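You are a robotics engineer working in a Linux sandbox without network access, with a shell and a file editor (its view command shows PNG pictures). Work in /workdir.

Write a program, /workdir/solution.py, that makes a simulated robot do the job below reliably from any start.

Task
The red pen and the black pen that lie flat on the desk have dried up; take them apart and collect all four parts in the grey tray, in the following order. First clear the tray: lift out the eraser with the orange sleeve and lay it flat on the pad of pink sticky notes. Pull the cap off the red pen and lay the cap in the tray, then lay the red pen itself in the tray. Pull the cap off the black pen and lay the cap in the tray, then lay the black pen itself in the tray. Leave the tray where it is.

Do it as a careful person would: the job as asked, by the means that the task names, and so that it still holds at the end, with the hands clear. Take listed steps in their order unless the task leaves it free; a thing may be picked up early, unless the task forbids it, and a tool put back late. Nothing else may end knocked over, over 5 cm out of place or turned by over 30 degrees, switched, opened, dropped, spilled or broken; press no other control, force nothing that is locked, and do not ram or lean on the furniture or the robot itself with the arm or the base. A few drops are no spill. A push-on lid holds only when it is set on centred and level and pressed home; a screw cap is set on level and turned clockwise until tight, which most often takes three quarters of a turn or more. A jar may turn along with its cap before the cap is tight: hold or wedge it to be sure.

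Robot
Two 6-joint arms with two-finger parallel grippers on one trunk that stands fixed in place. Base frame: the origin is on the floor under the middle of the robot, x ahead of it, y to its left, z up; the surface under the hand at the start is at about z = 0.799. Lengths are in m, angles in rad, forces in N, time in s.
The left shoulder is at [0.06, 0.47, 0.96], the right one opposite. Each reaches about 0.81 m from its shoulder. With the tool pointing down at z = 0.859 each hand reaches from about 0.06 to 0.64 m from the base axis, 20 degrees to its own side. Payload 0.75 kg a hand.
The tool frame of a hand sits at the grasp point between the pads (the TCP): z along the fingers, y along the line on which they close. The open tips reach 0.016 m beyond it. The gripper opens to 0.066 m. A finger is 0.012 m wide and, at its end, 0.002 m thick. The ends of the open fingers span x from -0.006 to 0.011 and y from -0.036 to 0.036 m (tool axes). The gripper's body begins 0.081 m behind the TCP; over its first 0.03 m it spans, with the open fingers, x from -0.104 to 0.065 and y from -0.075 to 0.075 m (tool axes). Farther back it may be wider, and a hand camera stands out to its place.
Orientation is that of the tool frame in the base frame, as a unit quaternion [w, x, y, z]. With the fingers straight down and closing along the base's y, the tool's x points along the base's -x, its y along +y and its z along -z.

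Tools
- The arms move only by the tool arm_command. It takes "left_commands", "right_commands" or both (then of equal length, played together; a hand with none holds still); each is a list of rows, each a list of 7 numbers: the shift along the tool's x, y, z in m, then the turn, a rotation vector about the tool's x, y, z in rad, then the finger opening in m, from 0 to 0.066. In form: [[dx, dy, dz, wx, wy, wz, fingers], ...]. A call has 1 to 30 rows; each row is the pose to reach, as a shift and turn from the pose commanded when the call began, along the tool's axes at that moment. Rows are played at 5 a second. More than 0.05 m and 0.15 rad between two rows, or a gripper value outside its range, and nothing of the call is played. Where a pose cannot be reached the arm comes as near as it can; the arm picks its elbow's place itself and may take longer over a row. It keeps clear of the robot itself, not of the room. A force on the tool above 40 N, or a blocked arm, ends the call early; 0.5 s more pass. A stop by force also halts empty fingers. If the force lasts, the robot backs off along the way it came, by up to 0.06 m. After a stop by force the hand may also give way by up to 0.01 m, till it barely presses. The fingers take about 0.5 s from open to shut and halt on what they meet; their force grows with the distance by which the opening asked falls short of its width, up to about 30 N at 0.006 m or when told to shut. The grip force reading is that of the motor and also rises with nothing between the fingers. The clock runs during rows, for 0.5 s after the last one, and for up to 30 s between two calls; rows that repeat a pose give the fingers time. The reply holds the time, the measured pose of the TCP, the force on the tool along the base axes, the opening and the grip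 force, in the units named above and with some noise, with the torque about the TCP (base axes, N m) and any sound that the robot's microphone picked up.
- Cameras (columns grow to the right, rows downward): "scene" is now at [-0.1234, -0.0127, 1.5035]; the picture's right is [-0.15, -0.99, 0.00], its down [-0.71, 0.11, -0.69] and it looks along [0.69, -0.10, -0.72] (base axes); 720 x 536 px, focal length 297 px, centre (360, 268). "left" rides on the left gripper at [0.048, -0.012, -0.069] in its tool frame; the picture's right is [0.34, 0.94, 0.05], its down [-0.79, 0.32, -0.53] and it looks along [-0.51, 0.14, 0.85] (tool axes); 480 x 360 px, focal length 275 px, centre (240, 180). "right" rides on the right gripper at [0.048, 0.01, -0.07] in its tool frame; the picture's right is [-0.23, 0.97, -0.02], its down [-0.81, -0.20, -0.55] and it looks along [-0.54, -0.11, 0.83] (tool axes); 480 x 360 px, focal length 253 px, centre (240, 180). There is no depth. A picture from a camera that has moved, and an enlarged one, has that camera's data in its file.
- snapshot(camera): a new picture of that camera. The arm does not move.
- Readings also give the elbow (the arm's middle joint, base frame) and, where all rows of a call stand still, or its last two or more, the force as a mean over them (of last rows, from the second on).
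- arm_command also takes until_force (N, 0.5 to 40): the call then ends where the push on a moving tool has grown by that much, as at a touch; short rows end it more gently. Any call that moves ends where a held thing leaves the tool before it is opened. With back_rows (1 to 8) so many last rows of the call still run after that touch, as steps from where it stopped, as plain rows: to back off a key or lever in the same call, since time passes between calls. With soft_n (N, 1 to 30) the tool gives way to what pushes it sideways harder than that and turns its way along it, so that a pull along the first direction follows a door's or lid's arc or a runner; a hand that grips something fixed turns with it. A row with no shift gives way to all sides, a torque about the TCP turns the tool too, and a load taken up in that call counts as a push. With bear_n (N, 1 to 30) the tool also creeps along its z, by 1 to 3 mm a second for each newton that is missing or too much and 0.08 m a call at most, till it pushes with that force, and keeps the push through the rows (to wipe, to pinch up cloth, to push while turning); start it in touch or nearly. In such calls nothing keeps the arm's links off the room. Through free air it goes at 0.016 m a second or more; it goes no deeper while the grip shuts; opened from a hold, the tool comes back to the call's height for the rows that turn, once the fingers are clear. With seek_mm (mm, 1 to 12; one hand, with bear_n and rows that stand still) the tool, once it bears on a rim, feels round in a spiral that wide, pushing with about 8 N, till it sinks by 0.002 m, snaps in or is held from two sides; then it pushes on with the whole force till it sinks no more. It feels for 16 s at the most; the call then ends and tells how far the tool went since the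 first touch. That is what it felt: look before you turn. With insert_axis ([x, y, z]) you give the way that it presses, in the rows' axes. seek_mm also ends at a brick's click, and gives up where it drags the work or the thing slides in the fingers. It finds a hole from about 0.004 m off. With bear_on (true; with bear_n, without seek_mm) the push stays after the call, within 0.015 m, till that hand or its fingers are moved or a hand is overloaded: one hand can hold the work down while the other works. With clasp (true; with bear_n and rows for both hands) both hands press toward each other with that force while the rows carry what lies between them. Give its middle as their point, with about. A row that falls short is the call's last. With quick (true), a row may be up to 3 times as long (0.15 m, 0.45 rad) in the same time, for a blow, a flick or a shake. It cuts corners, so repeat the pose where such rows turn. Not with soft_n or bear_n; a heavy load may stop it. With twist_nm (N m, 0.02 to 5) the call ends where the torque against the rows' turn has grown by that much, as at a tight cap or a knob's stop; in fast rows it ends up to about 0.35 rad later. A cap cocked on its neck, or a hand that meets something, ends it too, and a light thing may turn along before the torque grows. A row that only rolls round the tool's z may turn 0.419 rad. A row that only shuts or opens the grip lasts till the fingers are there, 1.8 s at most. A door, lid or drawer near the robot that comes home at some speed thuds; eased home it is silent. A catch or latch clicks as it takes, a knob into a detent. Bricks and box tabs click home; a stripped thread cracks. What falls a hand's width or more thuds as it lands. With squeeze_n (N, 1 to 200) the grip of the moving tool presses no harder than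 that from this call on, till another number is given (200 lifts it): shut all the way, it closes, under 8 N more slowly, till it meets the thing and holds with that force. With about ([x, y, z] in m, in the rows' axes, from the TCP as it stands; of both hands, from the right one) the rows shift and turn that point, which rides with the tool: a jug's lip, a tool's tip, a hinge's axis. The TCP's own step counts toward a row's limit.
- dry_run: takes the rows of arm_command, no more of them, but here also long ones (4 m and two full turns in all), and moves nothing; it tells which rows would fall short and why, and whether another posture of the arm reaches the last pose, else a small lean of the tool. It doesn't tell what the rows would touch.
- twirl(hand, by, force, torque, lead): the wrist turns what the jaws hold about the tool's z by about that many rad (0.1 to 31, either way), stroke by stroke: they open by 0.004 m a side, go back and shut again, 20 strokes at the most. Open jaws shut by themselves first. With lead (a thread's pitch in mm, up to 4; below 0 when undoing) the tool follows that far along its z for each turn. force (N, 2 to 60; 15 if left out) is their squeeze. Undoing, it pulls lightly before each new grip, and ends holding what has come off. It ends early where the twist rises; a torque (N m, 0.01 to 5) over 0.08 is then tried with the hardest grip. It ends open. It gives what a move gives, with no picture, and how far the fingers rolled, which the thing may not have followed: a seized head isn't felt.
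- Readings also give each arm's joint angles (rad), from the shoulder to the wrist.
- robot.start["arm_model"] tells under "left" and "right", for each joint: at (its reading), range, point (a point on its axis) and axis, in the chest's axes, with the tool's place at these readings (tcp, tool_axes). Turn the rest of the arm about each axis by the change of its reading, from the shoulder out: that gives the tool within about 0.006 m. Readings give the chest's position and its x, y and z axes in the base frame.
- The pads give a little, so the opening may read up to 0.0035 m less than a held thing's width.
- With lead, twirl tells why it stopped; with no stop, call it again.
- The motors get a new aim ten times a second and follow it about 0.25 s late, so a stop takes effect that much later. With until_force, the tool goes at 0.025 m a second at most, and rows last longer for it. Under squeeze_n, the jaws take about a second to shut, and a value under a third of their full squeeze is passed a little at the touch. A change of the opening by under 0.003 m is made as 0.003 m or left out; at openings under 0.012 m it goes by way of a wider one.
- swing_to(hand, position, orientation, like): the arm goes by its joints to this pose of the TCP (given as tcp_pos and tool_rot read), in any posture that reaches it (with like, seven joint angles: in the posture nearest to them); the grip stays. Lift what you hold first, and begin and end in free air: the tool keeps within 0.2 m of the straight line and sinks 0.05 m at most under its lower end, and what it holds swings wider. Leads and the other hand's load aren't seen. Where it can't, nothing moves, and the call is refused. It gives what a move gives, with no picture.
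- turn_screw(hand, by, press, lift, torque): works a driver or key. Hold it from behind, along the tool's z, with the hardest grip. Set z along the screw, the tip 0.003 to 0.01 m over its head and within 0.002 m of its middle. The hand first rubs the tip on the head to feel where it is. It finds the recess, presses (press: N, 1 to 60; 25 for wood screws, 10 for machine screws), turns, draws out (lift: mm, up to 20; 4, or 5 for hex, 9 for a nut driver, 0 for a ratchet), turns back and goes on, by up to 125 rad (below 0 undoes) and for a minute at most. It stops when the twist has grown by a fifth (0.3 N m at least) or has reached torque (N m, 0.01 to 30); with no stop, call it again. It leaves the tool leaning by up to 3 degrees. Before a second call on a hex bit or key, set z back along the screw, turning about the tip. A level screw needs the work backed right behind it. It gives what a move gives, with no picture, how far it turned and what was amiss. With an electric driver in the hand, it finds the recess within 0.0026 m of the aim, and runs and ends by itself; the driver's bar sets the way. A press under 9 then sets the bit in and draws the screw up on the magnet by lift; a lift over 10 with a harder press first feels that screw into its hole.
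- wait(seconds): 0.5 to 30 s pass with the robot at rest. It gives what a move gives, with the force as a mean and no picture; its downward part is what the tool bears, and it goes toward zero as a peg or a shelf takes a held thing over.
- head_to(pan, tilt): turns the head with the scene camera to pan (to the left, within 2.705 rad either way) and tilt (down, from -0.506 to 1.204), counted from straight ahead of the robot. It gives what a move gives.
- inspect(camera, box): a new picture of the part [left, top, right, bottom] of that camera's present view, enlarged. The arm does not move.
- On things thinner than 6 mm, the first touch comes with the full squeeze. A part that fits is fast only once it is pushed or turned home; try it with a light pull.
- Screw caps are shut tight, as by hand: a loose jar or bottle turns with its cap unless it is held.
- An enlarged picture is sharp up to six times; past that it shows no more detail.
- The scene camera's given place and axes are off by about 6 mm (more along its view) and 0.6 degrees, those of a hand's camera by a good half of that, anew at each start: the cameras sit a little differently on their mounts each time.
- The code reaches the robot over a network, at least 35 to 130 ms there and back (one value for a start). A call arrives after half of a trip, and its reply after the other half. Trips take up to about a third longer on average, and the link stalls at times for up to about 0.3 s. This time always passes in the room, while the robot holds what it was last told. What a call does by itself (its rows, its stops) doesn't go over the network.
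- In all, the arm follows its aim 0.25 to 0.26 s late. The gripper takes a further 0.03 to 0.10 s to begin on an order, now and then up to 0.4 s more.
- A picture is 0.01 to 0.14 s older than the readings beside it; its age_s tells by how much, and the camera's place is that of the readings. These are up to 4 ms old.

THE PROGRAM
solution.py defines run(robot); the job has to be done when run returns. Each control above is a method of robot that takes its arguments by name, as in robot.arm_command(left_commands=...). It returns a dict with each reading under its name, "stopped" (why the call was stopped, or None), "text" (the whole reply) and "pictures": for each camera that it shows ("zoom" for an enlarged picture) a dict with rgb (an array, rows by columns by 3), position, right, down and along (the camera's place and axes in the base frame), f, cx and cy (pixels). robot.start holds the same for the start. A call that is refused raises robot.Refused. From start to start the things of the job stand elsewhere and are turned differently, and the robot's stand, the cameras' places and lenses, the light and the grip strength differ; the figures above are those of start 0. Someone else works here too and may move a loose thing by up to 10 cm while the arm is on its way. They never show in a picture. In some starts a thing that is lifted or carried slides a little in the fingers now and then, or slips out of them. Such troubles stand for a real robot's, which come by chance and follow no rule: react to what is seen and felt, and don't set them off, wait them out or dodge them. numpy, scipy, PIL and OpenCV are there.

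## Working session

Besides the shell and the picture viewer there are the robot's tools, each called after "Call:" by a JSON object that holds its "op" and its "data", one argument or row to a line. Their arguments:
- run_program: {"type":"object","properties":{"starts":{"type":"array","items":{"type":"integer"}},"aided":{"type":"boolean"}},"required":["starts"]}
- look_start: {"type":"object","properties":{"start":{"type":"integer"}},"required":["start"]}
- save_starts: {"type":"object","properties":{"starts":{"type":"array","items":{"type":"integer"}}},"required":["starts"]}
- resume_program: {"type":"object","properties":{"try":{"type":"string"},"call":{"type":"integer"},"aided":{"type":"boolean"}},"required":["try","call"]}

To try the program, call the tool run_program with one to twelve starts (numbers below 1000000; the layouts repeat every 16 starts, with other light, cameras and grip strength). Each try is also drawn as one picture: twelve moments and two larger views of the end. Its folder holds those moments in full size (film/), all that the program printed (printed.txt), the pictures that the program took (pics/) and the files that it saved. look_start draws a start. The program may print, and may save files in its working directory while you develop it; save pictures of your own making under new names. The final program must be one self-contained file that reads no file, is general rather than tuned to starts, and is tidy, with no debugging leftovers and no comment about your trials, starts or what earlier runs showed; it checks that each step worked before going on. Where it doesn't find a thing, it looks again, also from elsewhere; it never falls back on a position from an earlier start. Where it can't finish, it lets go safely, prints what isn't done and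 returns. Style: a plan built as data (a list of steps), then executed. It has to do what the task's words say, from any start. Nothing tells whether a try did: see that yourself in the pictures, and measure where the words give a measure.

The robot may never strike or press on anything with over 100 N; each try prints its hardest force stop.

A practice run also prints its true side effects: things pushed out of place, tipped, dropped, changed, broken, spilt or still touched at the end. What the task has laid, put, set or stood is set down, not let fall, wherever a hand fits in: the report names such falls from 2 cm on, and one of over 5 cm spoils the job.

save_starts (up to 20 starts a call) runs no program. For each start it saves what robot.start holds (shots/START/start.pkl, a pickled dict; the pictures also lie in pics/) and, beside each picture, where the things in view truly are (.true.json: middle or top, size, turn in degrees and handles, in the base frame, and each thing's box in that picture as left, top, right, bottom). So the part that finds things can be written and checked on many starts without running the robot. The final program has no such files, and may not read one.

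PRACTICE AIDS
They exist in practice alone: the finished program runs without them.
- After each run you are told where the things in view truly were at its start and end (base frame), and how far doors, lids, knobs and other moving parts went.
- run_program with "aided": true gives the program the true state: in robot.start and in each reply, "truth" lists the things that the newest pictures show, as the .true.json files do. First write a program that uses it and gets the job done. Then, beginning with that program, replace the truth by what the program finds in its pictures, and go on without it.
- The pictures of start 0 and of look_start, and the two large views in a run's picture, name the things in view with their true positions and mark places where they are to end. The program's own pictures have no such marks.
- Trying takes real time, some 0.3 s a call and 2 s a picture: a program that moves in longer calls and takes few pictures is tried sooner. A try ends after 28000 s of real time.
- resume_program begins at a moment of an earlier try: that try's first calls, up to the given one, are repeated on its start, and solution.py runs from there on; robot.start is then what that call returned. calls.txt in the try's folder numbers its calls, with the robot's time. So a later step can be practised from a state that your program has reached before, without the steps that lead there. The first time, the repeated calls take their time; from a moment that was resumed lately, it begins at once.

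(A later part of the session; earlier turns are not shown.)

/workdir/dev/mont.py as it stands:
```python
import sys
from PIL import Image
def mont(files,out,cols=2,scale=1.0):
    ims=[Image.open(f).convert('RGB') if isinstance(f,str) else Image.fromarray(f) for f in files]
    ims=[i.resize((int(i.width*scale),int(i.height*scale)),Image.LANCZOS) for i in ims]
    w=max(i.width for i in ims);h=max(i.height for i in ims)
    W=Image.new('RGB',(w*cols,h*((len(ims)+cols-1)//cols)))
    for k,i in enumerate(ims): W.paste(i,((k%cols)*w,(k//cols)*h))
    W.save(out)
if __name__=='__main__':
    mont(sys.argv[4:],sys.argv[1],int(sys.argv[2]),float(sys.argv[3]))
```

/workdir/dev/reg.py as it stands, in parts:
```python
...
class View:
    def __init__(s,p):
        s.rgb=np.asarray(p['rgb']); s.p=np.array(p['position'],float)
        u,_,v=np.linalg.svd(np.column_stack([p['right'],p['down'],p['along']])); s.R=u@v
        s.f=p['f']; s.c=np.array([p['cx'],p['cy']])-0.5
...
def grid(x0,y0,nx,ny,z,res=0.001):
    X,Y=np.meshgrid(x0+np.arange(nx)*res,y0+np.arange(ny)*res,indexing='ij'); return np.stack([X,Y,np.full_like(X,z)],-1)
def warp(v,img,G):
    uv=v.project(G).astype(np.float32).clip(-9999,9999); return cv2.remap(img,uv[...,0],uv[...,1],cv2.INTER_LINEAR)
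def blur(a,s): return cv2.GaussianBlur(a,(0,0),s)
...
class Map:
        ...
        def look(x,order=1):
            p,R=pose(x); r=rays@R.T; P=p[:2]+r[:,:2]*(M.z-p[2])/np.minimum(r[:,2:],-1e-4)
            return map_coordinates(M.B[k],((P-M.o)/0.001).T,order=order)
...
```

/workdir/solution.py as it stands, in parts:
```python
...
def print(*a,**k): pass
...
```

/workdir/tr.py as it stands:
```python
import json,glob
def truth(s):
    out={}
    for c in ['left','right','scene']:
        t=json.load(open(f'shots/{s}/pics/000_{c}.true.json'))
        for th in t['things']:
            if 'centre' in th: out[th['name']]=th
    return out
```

View /tmp/a.png

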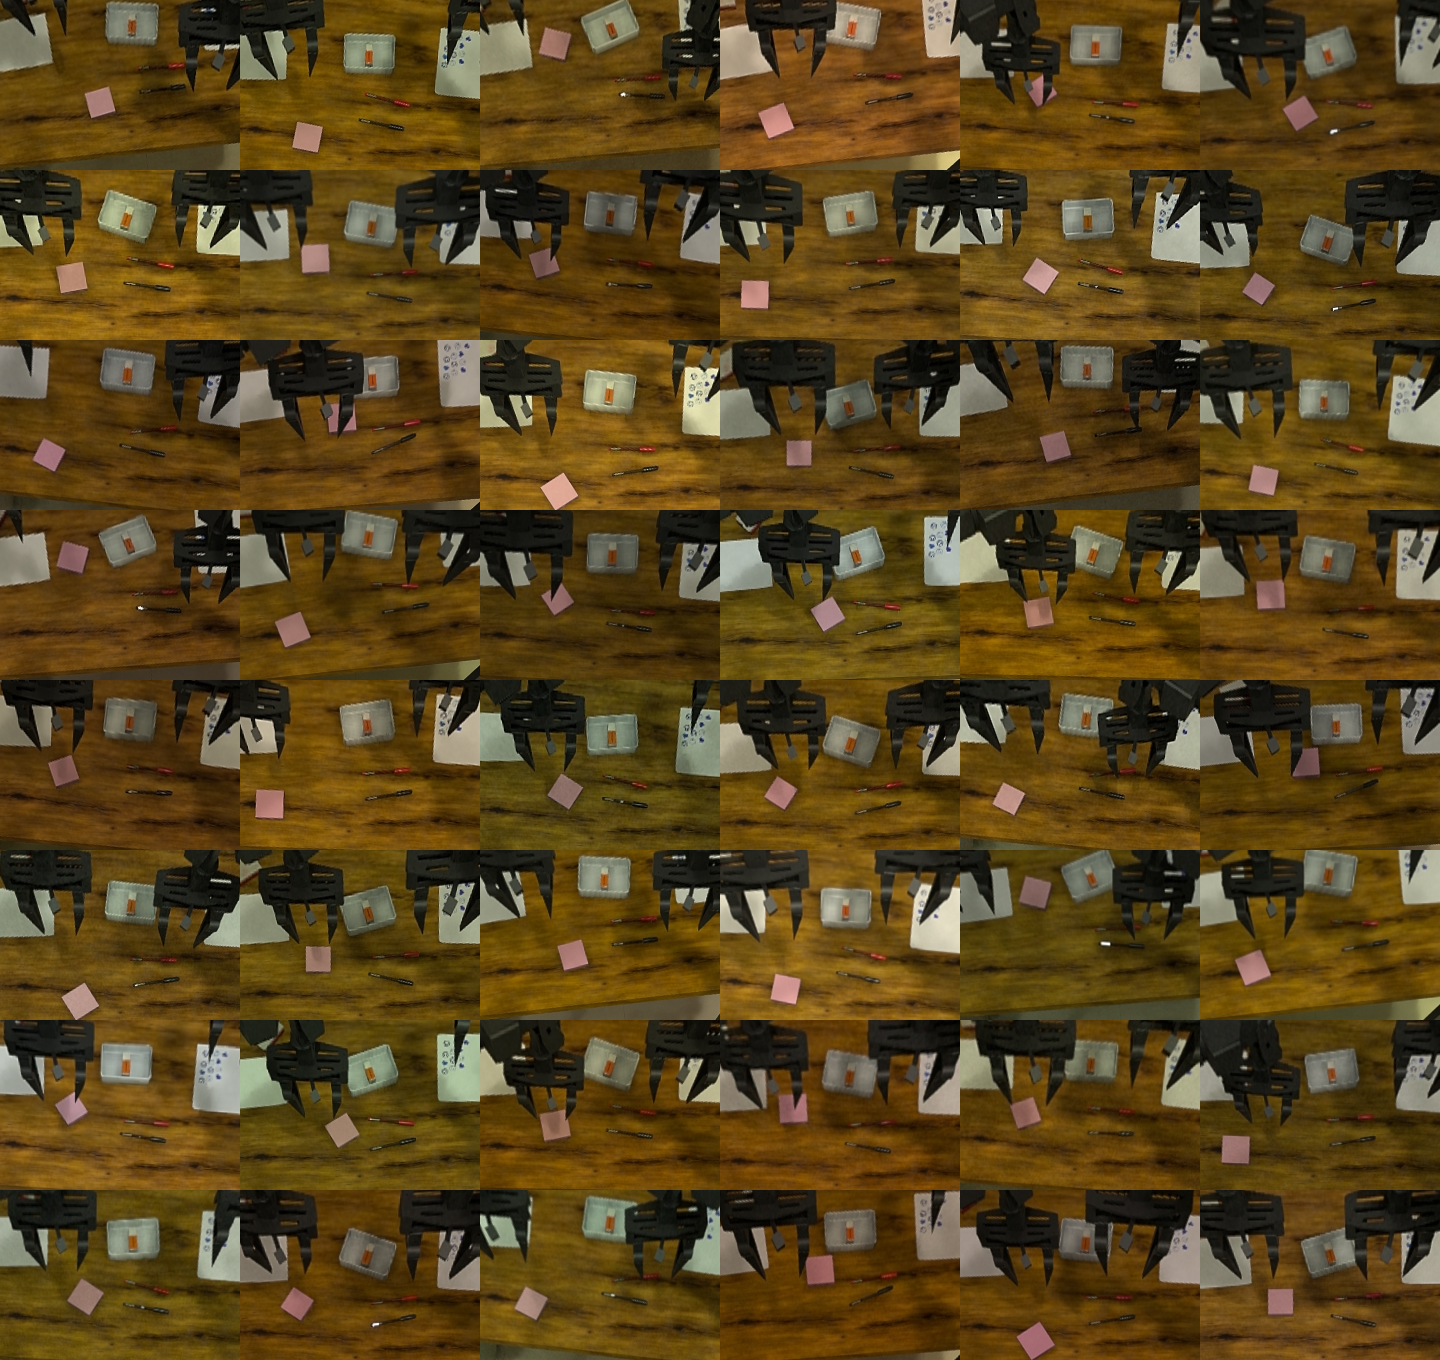

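```bash
cd /workdir; cat > dev/feat.py <<'E'
import sys,json; sys.path.insert(0,'dev'); sys.path.insert(0,'.')
from reg import *
from mont import mont
ims=[]
np.set_printoptions(precision=2)
for s in (1,2,4,6,8,15):
    Lg=pickle.load(open(f'runs/004_start{s}/log.pkl','rb'))
    Z=[o for n,k,o in Lg if n=='inspect']
    T={t['name']:t for t in Z[0]['truth'] if 'centre' in t}; z=T['red pen']['foot_top_z'][0]
    v=View(Z[1]['pictures']['zoom']); c=T['red pen']['centre']
    G=grid(c[0]-0.16,c[1]-0.12,400,240,z+0.005); im=warp(v,v.rgb,G)[::-1,::-1].copy()
    a=blur(im.astype(np.float32),0.7); w=np.median(a.reshape(-1,3),0); a=a/[w[0],w[1]/.7,w[1]/.7]+0.04
    r,g,b=a.transpose(2,0,1)
    ims.append(np.vstack([(a*110).clip(0,255).astype(np.uint8)]+[cv2.applyColorMap((x*200).clip(0,255).astype(np.uint8),cv2.COLORMAP_JET)[...,::-1] for x in (g/r,b/g)]))
mont(ims,'/tmp/a.png',6)
E
python3 dev/feat.py
```

```text
(no output)
```

View /tmp/a.png

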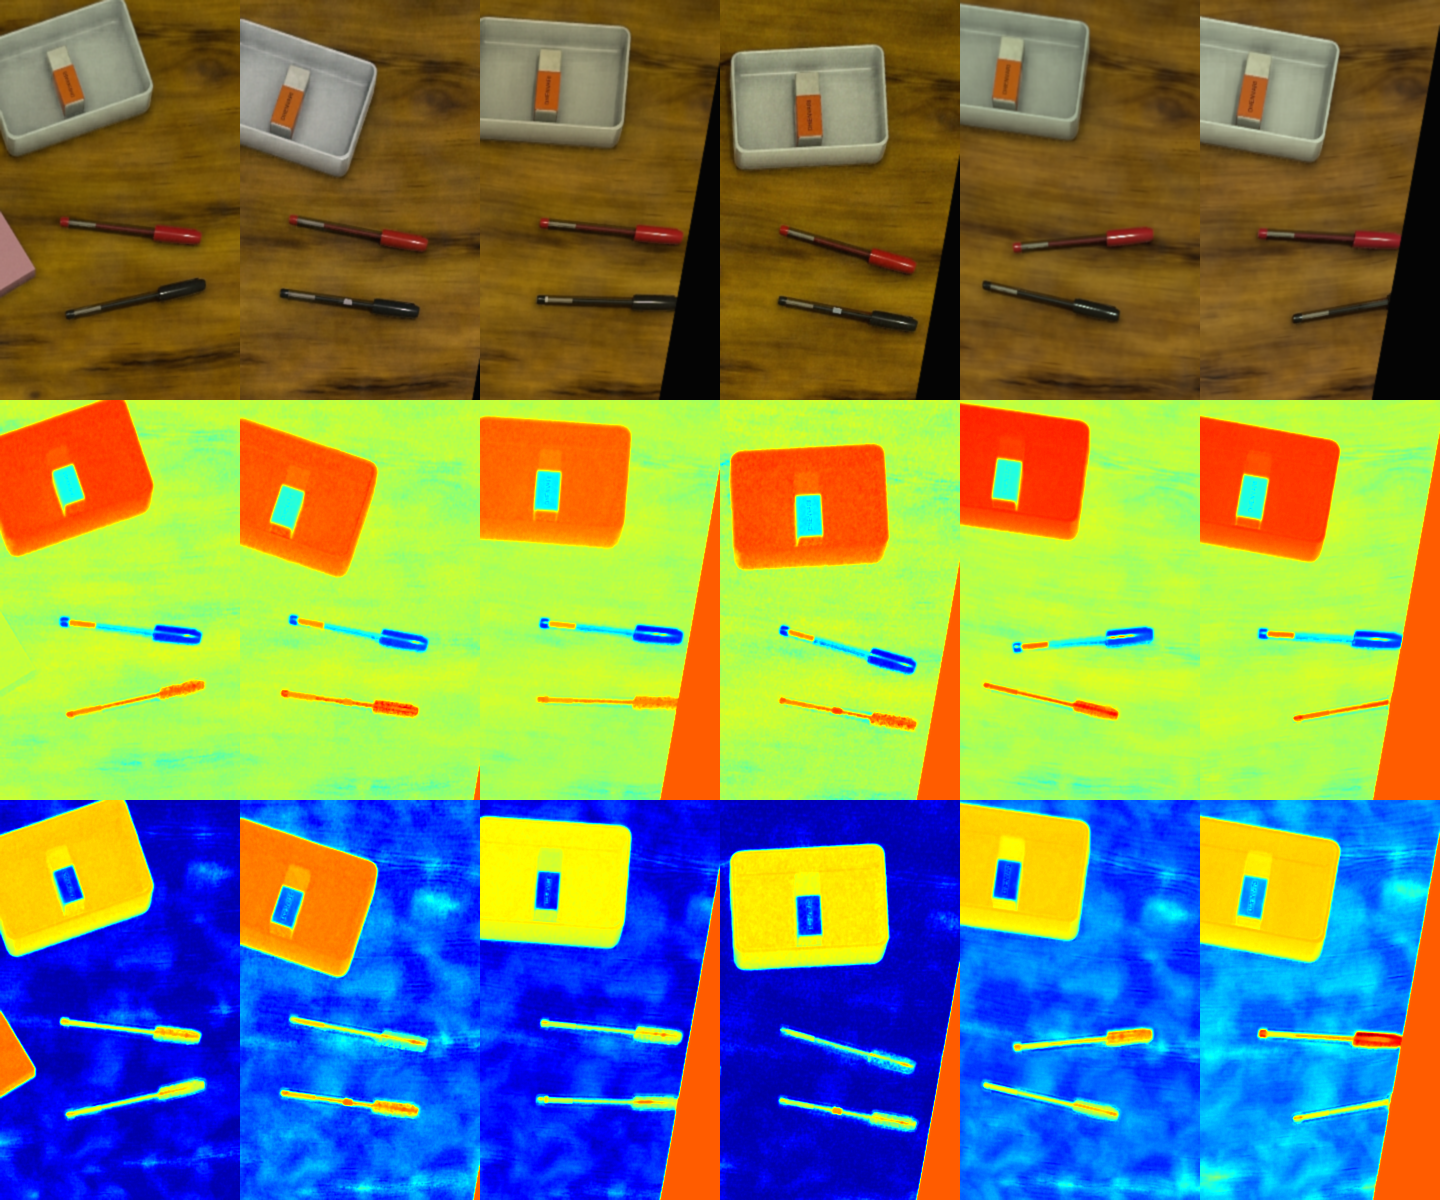

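```bash
cd /workdir; mkdir -p src; cat > src/a_head.py <<'E'
"""Clear the tray, take the red and the black pen apart and collect the four parts in it.

Things are measured in enlarged pictures of the scene camera, whose frame is the working
frame. A hand finds its true pose in that frame by matching the desk's grain in its own
camera. The tray lies near the end of the arms' reach, so the hands work leaning outward,
and a thing that one hand cannot take all the way is passed on by way of the desk.
"""
import itertools
from dataclasses import dataclass, replace
from functools import cached_property

import cv2
import numpy as np
from scipy.ndimage import map_coordinates
from scipy.optimize import least_squares
from scipy.spatial.transform import Rotation

PLAN = [
    ("lay", "eraser", "pad"),
    ("uncap", "red"),
    ("lay", "red cap", "tray"),
    ("lay", "red barrel", "tray"),
    ("uncap", "black"),
    ("lay", "black cap", "tray"),
    ("lay", "black barrel", "tray"),
]

ATTEMPTS = 8                            # for each step of the plan
UP = np.array([0.0, 0.0, 1.0])
TIP = np.array([0.007, 0.0, 0.016])     # lowest point of the leaning fingers, tool frame
ROUGH_DESK = np.array([0.52, 0.0, 0.8])  # where the scene camera first looks for the work
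TRAY_FLOOR = 0.004
TRAY_WALL = 0.003
CARRY = 0.042                           # fingertips over the desk, with a load
TRAVEL = 0.075                          # fingertips over the desk, empty


class Setback(Exception):
    """An attempt did not work out; the step starts again with a new look."""


E
cat > src/b_see.py <<'E'
# ---------------------------------------------------------------- geometry

def turn(rotvec):
    return Rotation.from_rotvec(rotvec).as_matrix()


def rotvec_of(matrix):
    return Rotation.from_matrix(matrix).as_rotvec()


def wrap(angle, period=2 * np.pi):
    return (angle + period / 2) % period - period / 2


def direction(angle):
    return np.stack([np.cos(angle), np.sin(angle)], axis=-1)


def spin(xy, angle):
    """Turn plane points about the origin; points and angles broadcast."""
    x, y, c, s = xy[..., 0], xy[..., 1], np.cos(angle), np.sin(angle)
    return np.stack([c * x - s * y, s * x + c * y], axis=-1)


def at_height(xy, z):
    xy = np.asarray(xy, float)
    return np.concatenate([xy, np.broadcast_to(z, xy.shape[:-1])[..., None]], axis=-1)


def combinations(*values):
    return np.array(list(itertools.product(*values)), float)


def ramp(value, zero, one):
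    return np.clip((value - zero) / (one - zero), 0, 1)


def blur(image, sigma):
    return cv2.GaussianBlur(image, (0, 0), sigma)


# ---------------------------------------------------------------- things

@dataclass(frozen=True)
class Shape:
    """Usual size of a kind of thing, and the boxes of its colour by which it is known."""
    length: float
    width: float
    height: float
    boxes: tuple        # (from, to along the axis, width, low and high outline, ends that show)
    spread: float       # share by which the size may differ
    grips: tuple = ()   # places along the axis where it may be taken, the best first


SHAPES = {
    "tray": Shape(0.150, 0.100, 0.022, ((-0.075, 0.075, 0.100, 0, 0.022, (-1, 1)),), 0.07),
    "pad": Shape(0.076, 0.076, 0.010, ((-0.038, 0.038, 0.076, 0, 0.010, (-1, 1)),), 0.13),
    "eraser": Shape(0.062, 0.022, 0.012, ((-0.029, 0.011, 0.0225, 0, 0.012, (-1, 1)),), 0.13,
                    (-0.003, -0.009, 0.006)),
    "cap": Shape(0.046, 0.012, 0.012, ((-0.023, 0.023, 0.0115, 0.004, 0.008, (-1, 1)),), 0.06,
                 (0.0,)),
    "barrel": Shape(0.130, 0.008, 0.008, ((-0.065, -0.057, 0.007, 0.003, 0.005, (-1, 1)),
                                          (-0.032, 0.059, 0.005, 0.003, 0.005, (-1, 1))), 0.06,
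                    (0.0, -0.015, 0.015)),
    "pen": Shape(0.140, 0.012, 0.012, ((-0.070, -0.062, 0.007, 0.003, 0.005, (-1,)),
                                       (-0.037, 0.020, 0.005, 0.004, 0.006, ()),
                                       (0.024, 0.070, 0.0115, 0.004, 0.008, (1,))), 0.06,
                 (0.005,)),
}


@dataclass(frozen=True)
class Thing:
    """A thing as it lies: its middle, the direction of its long axis and what height it lies on."""
    name: str
    xy: np.ndarray
    yaw: float
    z: float
    scale: float = 1.0
    score: float = 0.0

    @property
    def kind(self):
        return kind_of(self.name)

    @property
    def shape(self):
        return SHAPES[self.kind]

    @property
    def half(self):
        return np.array([self.shape.length, self.shape.width]) * self.scale / 2

    @property
    def top(self):
        return self.z + self.shape.height * self.scale

    @property
    def floor(self):
        """Height at which other things lie on or in it."""
        return self.z + TRAY_FLOOR if self.kind == "tray" else self.top

    def local(self, xy):
        return spin(xy - self.xy, -self.yaw)

    def distance(self, xy):
        """How far plane points lie outside its outline; below zero inside."""
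        beyond = np.abs(self.local(xy)) - self.half
        return np.linalg.norm(np.maximum(beyond, 0), axis=-1) + np.minimum(beyond.max(axis=-1), 0)

    def axis(self, count=9):
        return self.xy + np.linspace(-1, 1, count)[:, None] * self.half[0] * direction(self.yaw)


def kind_of(name):
    return name.split()[-1]


def colour_of(name):
    return {"tray": "grey", "pad": "pink", "eraser": "orange"}.get(name, name.split()[0])


# ---------------------------------------------------------------- pictures

class View:
    """A picture with its pinhole camera."""

    def __init__(self, picture):
        self.rgb = np.asarray(picture["rgb"], np.float32)
        self.position = np.array(picture["position"], float)
        self.axes = turn(rotvec_of(np.column_stack([picture[k] for k in ("right", "down", "along")])))
        self.f = picture["f"]
        self.centre = np.array([picture["cx"], picture["cy"]]) - 0.5
        self.clear = np.ones(self.rgb.shape[:2], np.float32)    # zero where fingers are in the way

    def project(self, points):
        seen = (points - self.position) @ self.axes
        return self.centre + self.f * seen[..., :2] / np.maximum(seen[..., 2:], 1e-3)

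    def on_plane(self, pixels, z):
        rays = at_height((pixels - self.centre) / self.f, 1.0) @ self.axes.T
        return self.position[:2] + rays[:, :2] * (z - self.position[2]) / np.minimum(rays[:, 2:], -1e-3)

    def sample(self, image, points):
        """Values of an image of this view at a table of points in space; zero outside of it."""
        pixels = self.project(points).clip(-9999, 9999).astype(np.float32)
        parts = [pixels[i:i + 20000] for i in range(0, len(pixels), 20000)]
        return np.concatenate([cv2.remap(image, part, None, cv2.INTER_LINEAR) for part in parts])

    @cached_property
    def brightness(self):
        return np.log(self.rgb[..., 0] + self.rgb[..., 1] + 20)

    @cached_property
    def wood(self):
        """One on bare desk, zero elsewhere."""
        r, g, b = cv2.split(blur(self.rgb, 1.2) + 1)
        mask = ((b < 0.6 * g) & (g > 0.48 * r) & (g < 1.05 * r)).astype(np.uint8)
        mask = cv2.morphologyEx(mask, cv2.MORPH_CLOSE, np.ones((5, 5), np.uint8))
        mask = cv2.morphologyEx(mask, cv2.MORPH_OPEN, np.ones((9, 9), np.uint8))
        return cv2.erode(mask, np.ones((7, 7), np.uint8)) * self.clear

    @cached_property
    def colours(self):
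        """How much each pixel looks like each colour, judged against the desk in the same light."""
        rgb = blur(self.rgb, 0.8)
        bare = rgb[self.wood > 0]
        desk = np.median(bare if len(bare) > 500 else rgb.reshape(-1, 3), axis=0) + 1
        gain = np.float32([1 / desk[0], 0.7 / desk[1], 0.7 / desk[1]])
        r, g, b = cv2.split(rgb * gain + 0.04)
        green, blue = g / r, b / g
        desk_blue = float(desk[2] * gain[2] + 0.04) / 0.74
        pale = ramp(blue, desk_blue + 0.15, desk_blue + 0.35)
        return {
            "red": ramp(green, 0.66, 0.48) * pale,
            "black": ramp(green, 0.75, 0.88) * ramp(g, 0.75, 0.5),
            "orange": ramp(green, 0.66, 0.56) * ramp(blue, 0.7, 0.55) * ramp(r, 0.6, 0.9),
            "grey": ramp(green, 0.8, 0.9) * pale * ramp(g, 0.35, 0.5),
            "pink": ramp(green, 0.88, 0.82) * ramp(green, 0.45, 0.55) * pale * ramp(b, 0.25, 0.45),
        }


def outline(shape):
    """Points on the edges of a shape's boxes: x, y, outward normal, low, high, which edge."""
    rows = []
    for index, (first, last, width, low, high, ends) in enumerate(shape.boxes):
        for side in (-1, 1):
            count = int(np.clip((last - first) / 0.005, 2, 10))
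            rows += [(x, side * width / 2, 0, side, low, high, index)
                     for x in np.linspace(first, last, 2 * count + 1)[1::2]]
        for end in ends:
            rows += [(last if end > 0 else first, y, end, 0, low, high, index)
                     for y in np.linspace(-0.3, 0.3, 4 if width < 0.03 else 8) * width]
    return np.array(rows)


def edge_contrast(view, name, poses, z, depths):
    """For poses (x, y, yaw, scale): colour inside less colour outside at each outline point,
    and whether the view shows that point."""
    edges = outline(SHAPES[kind_of(name)])
    yaw = poses[:, 2:3]
    xy = poses[:, None, :2] + spin(edges[:, :2] * poses[:, None, 3:], yaw)
    normal = spin(edges[:, 2:4], yaw)
    far_side = np.sum(normal * (xy - view.position[:2]), axis=-1) > 0
    if name == "eraser":
        far_side |= edges[:, 2] != 0    # the sleeve is open at its ends
    height = z + np.where(far_side, edges[:, 5], edges[:, 4])
    colour = view.colours[colour_of(name)]
    contrast = 0
    for depth in depths:
        contrast += view.sample(colour, at_height(xy - depth * normal, height))
        contrast -= view.sample(colour, at_height(xy + depth * normal, height))
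    shown = view.sample(view.clear, at_height(xy + max(depths) * normal, height)) > 0.99
    return contrast / len(depths) * shown, shown


def find(view, name, z, allowed):
    """The best match for a thing lying at height z, with its middle where allowed(xy) holds."""
    shape = SHAPES[kind_of(name)]
    step = float(np.clip(shape.width / 8, 0.002, 0.008))
    rows, columns = np.nonzero(view.colours[colour_of(name)] * view.clear > 0.6)
    cells = view.on_plane(np.column_stack([columns, rows]), z + shape.height / 2)
    cells = np.unique(np.round(cells[allowed(cells)] / step), axis=0) * step
    if not len(cells):
        return None

    def rate(poses, depths):
        return edge_contrast(view, name, poses, z, depths)[0].mean(axis=1)

    # Cells amid a patch of the colour that is much larger than the thing are no candidates.
    ring = cells[:, None] + direction(np.arange(12) * np.pi / 6) * (1.1 * shape.width + 0.005)
    crowding = view.sample(view.colours[colour_of(name)], at_height(ring, z)).mean(axis=1)
    cells = cells[np.argsort(crowding)[:900]]
    yaws = np.arange(0, 2 * np.pi, 2.5 * step / shape.length)
    scores = np.array([rate(np.column_stack([cells, np.tile([yaw, 1.0], (len(cells), 1))]), [1.2 * step])
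                       for yaw in yaws])
    moves = combinations(*[(0, -1, 1)] * 4) * [1, 1, 2 / shape.length, 2 / shape.length]
    best = None
    for _ in range(4):
        turned, cell = np.unravel_index(scores.argmax(), scores.shape)
        pose = np.array([*cells[cell], yaws[turned], 1.0])
        scores[np.ix_(np.abs(wrap(yaws - pose[2])) < 0.5,
                      np.linalg.norm(cells - pose[:2], axis=1) < 5 * step)] = -1
        for size in np.geomspace(step, 0.0002, 12):
            poses = pose + moves * size
            poses[:, 3] = poses[:, 3].clip(1 - shape.spread, 1 + shape.spread)
            pose = poses[rate(poses, [0.0005, 0.001, 0.0018, max(0.0025, 1.5 * size)]).argmax()]
        score = float(rate(pose[None], [0.002])[0])
        if allowed(pose[None, :2])[0] and (best is None or score > best.score):
            best = Thing(name, pose[:2], float(wrap(pose[2])), z, float(pose[3]), score)
    return best


def mount_error(pictures, opening):
    """Shift of a hand camera from its given place, in tool axes, told by where it sees the
    open fingertips. The pictures are (view, tcp, tool axes) before different backgrounds."""
    cell = 0.0002
    xs, ys = np.arange(-0.03, 0.025, cell), np.arange(-0.062, 0.062, cell)
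    plane = at_height(np.stack(np.meshgrid(xs, ys, indexing="ij"), axis=-1), TIP[2])
    image = np.max([view.sample(view.brightness, tcp + plane @ axes.T) for view, tcp, axes in pictures], axis=0)
    view, tcp, axes = pictures[0]
    camera = (view.position - tcp) @ axes
    corners = []
    for side in (-1, 1):
        slant = (opening / 2 - side * camera[1]) / (camera[0] + 0.008)
        rim = np.array([(-0.018, 0.008 * slant), (-0.01, 0), (0, 0), (-0.0028, 0.008)]) * [1, side]
        tips = combinations(*[np.arange(-0.011, 0.011, cell)] * 2) + [TIP[0], side * opening / 2]
        contrast = np.zeros(len(tips))
        for a, b in zip(rim, rim[1:]):
            outward = spin((b - a) / np.linalg.norm(b - a), -side * np.pi / 2)
            for share, sign in itertools.product(np.linspace(0.1, 0.9, 6), (-1, 1)):
                points = tips + a + share * (b - a) + sign * 0.0004 * outward
                contrast += sign * map_coordinates(image, ((points - [xs[0], ys[0]]) / cell).T, order=1)
        corners.append(tips[contrast.argmax()])
    stretch = opening / (corners[1][1] - corners[0][1])
    error = TIP - (at_height(np.mean(corners, axis=0), TIP[2]) - camera) * stretch - camera
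    return error if np.linalg.norm(error) < 0.012 else np.zeros(3)


def grain(brightness, mask, size):
    """Pattern of a top view at one size of detail, freed from shading."""
    def local_mean(image, sigma):
        return blur(image * mask, sigma) / (blur(mask, sigma) + 1e-4)
    detail = local_mean(brightness, size) - local_mean(brightness, 3 * size)
    return detail / np.sqrt(local_mean(detail ** 2, 6 * size) + 0.008 ** 2) * mask


class DeskMap:
    """Top view of the desk's grain, in cells of a millimetre."""
    CORNER = np.array([0.1, -0.7])
    CELL = 0.001
    DETAIL = (5, 5, 2.5, 1.3)

    def __init__(self, view, z):
        self.z = z
        cells = np.stack(np.meshgrid(np.arange(950), np.arange(1400), indexing="ij"), axis=-1)
        self.points = at_height(self.CORNER + cells * self.CELL, z).astype(np.float32)
        self.bare = (view.sample(view.wood, self.points) > 0.99).astype(np.float32)
        brightness = view.sample(view.brightness, self.points)
        self.grain = {size: grain(brightness, self.bare, size) for size in set(self.DETAIL)}

    def patch(self, view, size, count):
        """Rays of a view that meet bare desk, in the camera's axes, and the grain they see."""
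        middle = (view.position[:2] + 0.15 * view.axes[:2, 2] - self.CORNER) / self.CELL
        window = tuple(slice(max(int(m) - 300, 0), int(m) + 300) for m in middle)
        points = self.points[window]
        rays = points - view.position
        footprint = np.sum(rays ** 2, axis=-1) / (view.position[2] - self.z) / view.f
        mask = (view.sample(view.wood, points) > 0.99) * (footprint < 0.0016 * max(size, 2)) * self.bare[window]
        usable = mask > 0
        if usable.sum() < 1500:
            return None
        pattern = grain(view.sample(blur(view.brightness, 1.0), points), mask, size)
        weight = np.cumsum(1 / footprint[usable])
        chosen = np.searchsorted(weight, np.linspace(0, weight[-1], count, endpoint=False))
        return rays[usable][chosen] @ view.axes, pattern[usable][chosen]

    def align(self, view, pivot, degrees):
        """Move a view until its grain meets the map's. Gives the turn about the pivot and the
        shift that this took, or None, with the view as it was, where nothing fits."""
        position, axes = view.position, view.axes

        def placed(change):
            rotation = turn(change[:3])
            return pivot + rotation @ (position - pivot) + change[3:], rotation @ axes

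        def expected(change):
            origin, rotation = placed(change)
            world = rays @ rotation.T
            hits = origin[:2] + world[:, :2] * (self.z - origin[2]) / np.minimum(world[:, 2:], -1e-4)
            return map_coordinates(self.grain[size], ((hits - self.CORNER) / self.CELL).T, order=1)

        def likeness(change):
            other = expected(change)
            return seen @ other / np.sqrt((seen @ seen) * (other @ other) + 1e-6)

        def slopes(change):
            return np.column_stack([(expected(change + step) - expected(change - step)) / (2 * step.sum())
                                    for step in np.diag(unit / 5)])

        def refined(change):
            return least_squares(lambda c: expected(c) - seen, change, slopes, x_scale=unit,
                                 loss="soft_l1", f_scale=0.7, max_nfev=20).x

        unit = np.array([0.01] * 3 + [0.002] * 3)
        guesses = combinations(*[np.radians(np.arange(-degrees, degrees + 1, 2))] * 3, [0], [0], [0])
        for size in self.DETAIL:
            patch = self.patch(view, size, 1500 if len(guesses) > 1 else 5000)
            if patch is None:
                break
            rays, seen = patch
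            change = max(map(refined, sorted(guesses, key=likeness)[-5:]), key=likeness)
            if np.linalg.norm(change[:3]) > 0.22 or np.linalg.norm(change[3:]) > 0.045:
                break
            view.position, view.axes = placed(change)
            guesses = [change]
        else:
            TRACE("align", round(likeness(change), 2), np.degrees(change[:3]), change[3:] * 1000)
            if likeness(change) > 0.4:
                return turn(change[:3]), change[3:]
        TRACE("align failed")
        view.position, view.axes = position, axes
        return None


E
cat > dev/tsee.py <<'E'
import pickle,sys,time,json
sys.path.insert(0,'.')
from tr import truth
exec(open('src/a_head.py').read()+open('src/b_see.py').read())
np.set_printoptions(precision=1, suppress=True, linewidth=200)
TRACE=print
def mat(q): return Rotation.from_quat([q[1],q[2],q[3],q[0]]).as_matrix()
N={'tray':'grey stamp tray','pad':'pink sticky notes','eraser':'eraser','red pen':'red pen','black pen':'black pen','red cap':'red pen cap','black cap':'black pen cap'}
ok=lambda xy:(xy[:,0]>0.27)&(xy[:,0]<0.8)&(abs(xy[:,1])<0.45)
for s in (1,2,4,6,8,15):
    Lg=pickle.load(open(f'runs/004_start{s}/log.pkl','rb'))
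    Z=[o for n,k,o in Lg if n=='inspect']
    T={t['name']:t for t in Z[0]['truth'] if 'centre' in t}; z=T['red pen']['foot_top_z'][0]
    v=View(Z[0]['pictures']['zoom']); out=[];t=time.time()
    for n,m in N.items():
        th=find(v,n,z+(0.004 if n=='eraser' else 0),ok)
        xy=th.xy-(0.005*direction(th.yaw) if 'pen' in n else 0)
        out.append(f"{n} {(xy-T[m]['centre'][:2])*1000} {np.degrees(wrap(th.yaw-np.radians(T[m]['yaw']),np.pi/2)):.1f} s{th.scale:.2f} q{th.score:.2f}")
    print(s,' | '.join(out),'%.1fs'%(time.time()-t))
    for h,I in (('left',(0,9,12,31,15)),('right',(0,44,47,66,50))):
        r=[]
        for i in I:
            o=Lg[max(i-1,0)][2]; r.append(mount_error([(View(Lg[i][2]['pictures'][h]),np.array(o[h+'_tcp_pos']),mat(o[h+'_tool_rot']))],o[h+'_width'])*1000)
        print('   ',h,*r)
E
python3 dev/tsee.py
```

```text
Traceback (most recent call last):
  File "/workdir/dev/tsee.py", line 18, in <module>
    out.append(f"{n} {(xy-T[m]['centre'][:2])*1000} {np.degrees(wrap(th.yaw-np.radians(T[m]['yaw']),np.pi/2)):.1f} s{th.scale:.2f} q{th.score:.2f}")
                          ~^^^
KeyError: 'red pen cap'
```

```bash
cd /workdir; sed -i "s/T={t\['name'\]:t for t in Z\[0\]\['truth'\] if 'centre' in t};/T=truth(s);/" dev/tsee.py; python3 dev/tsee.py
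```

```text
1 tray [13.1 -7.1] 0.1 s1.00 q0.89 | pad [11.  -6.1] 0.3 s1.00 q0.99 | eraser [ -7.5 -12. ] -5.0 s0.87 q0.64 | red pen [10.6 -5.3] 0.6 s1.00 q0.81 | black pen [ 9.2 -6.7] -1.3 s0.98 q0.64 | red cap [10.  -6.8] 1.0 s0.95 q0.82 | black cap [ 8.8 -7.9] -3.8 s0.94 q0.60 1.5s
    left [ 1.8  2.4 -1.3] [ 1.3  2.3 -1.1] [ 1.2  2.4 -1.3] [ 1.3  2.3 -1.1] [ 1.4  2.6 -1.3]
    right [ 1.4 -0.9 -1.9] [ 1.2 -0.8 -2.1] [ 1.3 -1.5 -2.4] [ 1.7 -1.  -1.6] [ 2.1 -1.  -1.7]
2 tray [10.8  6.5] 0.4 s0.99 q0.87 | pad [7.8 5.6] 0.8 s1.06 q1.00 | eraser [4.7 8.4] 3.8 s0.87 q0.81 | red pen [7.4 6. ] -0.6 s0.98 q0.56 | black pen [8.4 6.6] 0.1 s0.98 q0.74 | red cap [6.7 7.7] 3.3 s1.00 q0.51 | black cap [8.8 6. ] 0.2 s0.94 q0.76 1.6s
    left [-5.1  3.2  3.1] [-4.6  3.   3.1] [-4.9  3.5  2.8] [-5.   3.   3.1] [-4.8  3.   3.8]
    right [-0.1 -1.6  3.2] [-0.5 -1.9  3.9] [-0.3 -1.9  3.7] [-0.5 -1.9  3.7] [-0.5 -2.   3.9]
4 tray [14.  -0.3] 0.9 s0.96 q0.70 | pad [ 6.8 -4.2] 0.3 s0.99 q0.99 | eraser [ 8.  -4.4] -2.7 s0.93 q0.94 | red pen [ 9.4 -6.5] 0.8 s1.00 q0.75 | black pen [ 8.6 -7.2] 0.0 s0.99 q0.55 | red cap [ 9.8 -6.8] 0.5 s0.98 q0.72 | black cap [ 9.8 -7.5] -5.3 s0.94 q0.52 1.8s
    left [-1.6 -0.5  1.5] [-1.6 -0.2  1.3] [-2.  -0.5 -0.8] [-1.6 -0.3  1.5] [-2.1 -0.1  2.1]
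    right [-0.8 -0.8 -1.4] [-0.7 -0.6 -1.6] [-0.8 -0.8 -1.4] [-0.9 -1.3 -1.1] [-1.5 -0.6  0. ]
6 tray [-5.9 -7.7] -0.1 s0.95 q0.74 | pad [-4.9 -2.6] -0.1 s1.03 q0.96 | eraser [-27.8  -4.8] -0.9 s0.95 q0.89 | red pen [-9.  -3.1] -0.6 s0.98 q0.71 | black pen [-8.6 -3. ] -1.1 s0.97 q0.50 | red cap [-9.3 -2.8] -0.2 s0.94 q0.54 | black cap [-7.4 -2.4] -6.4 s0.94 q0.54 1.5s
    left [-3.5 -0.5  2.1] [-3.3 -0.5  2.3] [-4.  -0.1  0.5] [-4.5 -0.6  1.8] [-3.8 -0.4  2.1]
    right [-1.7 -2.5  3.9] [-1.7 -2.4  3.5] [-1.4 -2.7  3.7] [-1.6 -2.6  4. ] [-1.9 -2.7  4.1]
8 tray [-0.8 -1.4] -0.3 s0.96 q0.76 | pad [0.8 3.4] -0.9 s0.97 q0.99 | eraser [-22.3   4. ] 1.5 s0.87 q0.85 | red pen [-2.2  1.8] -0.8 s0.99 q0.81 | black pen [-0.2  2.7] 1.5 s0.94 q0.56 | red cap [-3.6  2.7] 0.8 s0.98 q0.84 | black cap [-1.6  1. ] 6.5 s0.94 q0.52 1.6s
    left [-0.5  2.2  1.6] [-0.3  2.3  1.3] [-0.6  2.5  1.3] [-0.4  2.2  1.6] [-1.   2.   1.7]
    right [1.3 1.3 6.6] [ 2.  -0.5 -2. ] [ 1.7  0.2 -2.8] [ 1.6  0.1 -2.3] [ 1.7  0.  -1.8]
15 tray [ 6.4 -8.5] -0.2 s0.97 q0.74 | pad [ 2.  -0.4] -0.1 s1.09 q1.00 | eraser [ 2.3 -3.5] 1.2 s0.95 q0.97 | red pen [ 2.2 -5.3] -0.3 s1.01 q0.85 | black pen [ 0.8 -6.2] -1.3 s0.99 q0.58 | red cap [ 1.5 -4.7] 1.3 s1.03 q0.88 | black cap [-1.4 -6. ] 3.7 s0.94 q0.49 1.6s
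    left [-1.7  4.2 -2.2] [-1.9  4.2 -1.4] [0. 0. 0.] [-2.3  4.5 -1.6] [-1.7  4.3 -1.8]
    right [-2.8  3.4  0.8] [-2.3  3.7  0.5] [-3.   3.8 -1. ] [-2.8  3.6  0.8] [-2.7  3.5  0.9]
```

```bash
cd /workdir; python3 - <<'E'
s=open('src/b_see.py').read()
s=s.replace("""    cells = np.unique(np.round(cells[allowed(cells)] / step), axis=0) * step
    if not len(cells):
        return None
""","""    cells = np.unique(np.round(cells[allowed(cells)] / step), axis=0)
    if not len(cells):
        return None
    if not shape.grips:     # the middle of the tray or the pad may be covered
        cells = np.unique((cells[:, None] + combinations((-2, 0, 2), (-2, 0, 2))).reshape(-1, 2), axis=0)
    cells = cells * step
""")
s=s.replace("""        for size in np.geomspace(step, 0.0002, 12):""","""        for size in np.geomspace(0.7 * step, 0.0002, 14):""")
s=s.replace("[0.0005, 0.001, 0.0018, max(0.0025, 1.5 * size)]","np.array([0.5, 1, 1.5, 2.2]) * max(size, 0.001)")
s=s.replace("""((-0.029, 0.011, 0.0225, 0, 0.012, (-1, 1)),), 0.13""","""((-0.0275, 0.01, 0.0215, 0, 0.012, (-1, 1)),), 0.14""")
s=s.replace("""            best = Thing(name, pose[:2], float(wrap(pose[2])), z, float(pose[3]), score)
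    return best
""","""            best = Thing(name, pose[:2], float(wrap(pose[2])), z, float(pose[3]), score)
    return bare_end_first(view, best) if best and name == "eraser" else best


def bare_end_first(view, eraser):
    \"\"\"The sleeve fits either way round; the white rubber that sticks out of it decides.\"\"\"
    first, last = eraser.shape.boxes[0][:2]
    other_way = replace(eraser, xy=eraser.xy + (first + last) * eraser.scale * direction(eraser.yaw),
                        yaw=wrap(eraser.yaw + np.pi))

    def whiteness(guess):
        spots = np.array([combinations(np.linspace(0.018, 0.027, 5), (-y, y)) for y in (0.008, 0.014)])
        inside, beside = view.sample(blur(view.rgb[..., 1], 1.0),
                                     at_height(guess.xy + spin(spots * guess.scale, guess.yaw), guess.top))
        return np.mean(inside - beside)

    return max((eraser, other_way), key=whiteness)
""")
open('src/b_see.py','w').write(s)
s=open('dev/tsee.py').read()
s=s.replace("v=View(Z[0]","v=View(Z[int(sys.argv[1])]").split("    for h,I in")[0]
open('dev/tsee.py','w').write(s)
E
python3 dev/tsee.py 0 | cut -c1-130; python3 dev/tsee.py 1 | cut -c1-210
```

```text
1 tray [13.  -7.1] 0.0 s0.99 q0.90 | pad [10.8 -6.3] 0.3 s1.00 q0.99 | eraser [ 7.5 -8.5] -3.1 s0.86 q0.85 | red pen [10.8 -5.4] 0
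2 tray [10.6  6.5] 0.5 s0.99 q0.86 | pad [7.6 5.5] 0.7 s1.07 q0.99 | eraser [4.3 8.2] 1.1 s0.87 q0.85 | red pen [7.6 6. ] -0.7 s0.
4 tray [13.1 -9.1] 0.9 s0.96 q0.71 | pad [ 6.8 -4.3] 0.3 s0.99 q0.99 | eraser [ 8.3 -4.4] -2.8 s0.98 q0.95 | red pen [ 9.6 -6.3] 0
6 tray [-8.6 -4.1] -0.0 s0.99 q0.70 | pad [-4.8 -2.4] -0.4 s1.02 q0.96 | eraser [-10.5  -4.3] -0.6 s1.00 q0.89 | red pen [-9.1 -3.
8 tray [1.7 1.3] -0.3 s1.00 q0.71 | pad [0.6 3.4] -0.9 s0.97 q0.99 | eraser [-6.5  2.2] 0.3 s0.91 q0.87 | red pen [-2.2  1.7] -0.8
15 tray [ 9.8 -5.4] -0.4 s1.02 q0.70 | pad [ 1.9 -0.2] 0.2 s1.09 q1.00 | eraser [ 2.5 -3.6] 1.2 s1.02 q0.98 | red pen [ 2.1 -4.8] 
1 tray [12.8 -7.1] -0.0 s0.99 q0.96 | pad [10.4 -6. ] 0.1 s0.99 q1.00 | eraser [ 7.6 -8.4] -2.2 s0.87 q0.89 | red pen [10.6 -5.7] 0.2 s1.00 q0.91 | black pen [ 9.  -6.5] -0.8 s0.99 q0.73 | red cap [ 9.4 -6.1] 1
2 tray [11.3  8.9] 0.4 s0.96 q0.78 | pad [7.5 5.7] 0.8 s1.04 q1.00 | eraser [4.9 8.3] 1.0 s0.93 q0.91 | red pen [7.6 6. ] 0.0 s0.99 q0.76 | black pen [8.8 6.4] 0.2 s0.98 q0.88 | red cap [8.  6.5] -0.1 s0.97 q0.
4 tray [13.6 -0.8] 0.9 s0.97 q0.77 | pad [ 6.9 -4.3] 0.6 s0.98 q1.00 | eraser [ 8.6 -4.6] -2.8 s1.00 q1.00 | red pen [ 9.4 -6.5] 0.9 s1.01 q0.92 | black pen [ 9.5 -3.8] 1.3 s0.95 q0.72 | red cap [10.1 -6.7] 2.0
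6 tray [-3.8 -3.6] 0.0 s0.99 q0.72 | pad [-5.5 -2.8] -0.0 s1.02 q1.00 | eraser [-10.3  -4.3] -0.3 s1.02 q0.91 | red pen [-8.8 -2.8] 0.2 s0.99 q0.83 | black pen [-7.7 -2.9] -0.6 s0.99 q0.81 | red cap [-8.6 -1.4]
8 tray [1.7 1. ] -0.3 s1.00 q0.72 | pad [ 255.1 -210.8] 19.0 s0.87 q0.13 | eraser [-6.   2.3] 0.4 s0.96 q0.90 | red pen [-2.1  1.7] -0.6 s1.00 q0.89 | black pen [-1.1  1.4] 1.1 s0.99 q0.85 | red cap [-3.3  3.2]
15 tray [ 9.2 -5. ] -0.3 s1.02 q0.72 | pad [ 1.9 -0.3] 0.2 s1.08 q1.00 | eraser [ 2.9 -3.8] 1.2 s1.05 q1.00 | red pen [ 2.3 -4.8] -0.0 s1.01 q0.85 | black pen [ 0.8 -3. ] 0.9 s0.94 q0.50 | red cap [ 1.4 -4.7] 1
```

```bash
cd /workdir; cat > dev/tv.py <<'E'
import pickle,sys,time,json
sys.path.insert(0,'.');sys.path.insert(0,'dev')
from tr import truth
from mont import mont
exec(open('src/a_head.py').read()+open('src/b_see.py').read())
ok=lambda xy:(xy[:,0]>0.27)&(xy[:,0]<0.8)&(abs(xy[:,1])<0.45)
ims=[]
for s in (1,6,15):
    Lg=pickle.load(open(f'runs/004_start{s}/log.pkl','rb'))
    Z=[o for n,k,o in Lg if n=='inspect']
    T=truth(s); z=T['red pen']['foot_top_z'][0]
    v=View(Z[1]['pictures']['zoom'])
    th=find(v,'tray',z,ok); er=find(v,'eraser',z+.004,ok)
    c=v.project(at_height(th.xy,z+.01)).astype(int); sl=np.s_[c[1]-70:c[1]+70,c[0]-120:c[0]+120]
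    for im in (v.rgb,np.dstack([v.colours['orange'],v.colours['grey'],v.colours['grey']])*255):
        im=cv2.resize(im[sl].astype(np.uint8),None,fx=2,fy=2)
        for t in (th,er):
            e=outline(t.shape)
            for hh in (4,5):
                for p in (v.project(at_height(t.xy+spin(e[:,:2]*t.scale,t.yaw),t.z+e[:,hh]))-c+[120.5,70.5])*2: cv2.circle(im,tuple(p.astype(int)),1,(0,0,255) if hh==4 else (255,0,255),-1)
        ims.append(im)
mont(ims[::2]+ims[1::2],'/tmp/a.png',3)
E
python3 dev/tv.py
```

```text
(no output)
```

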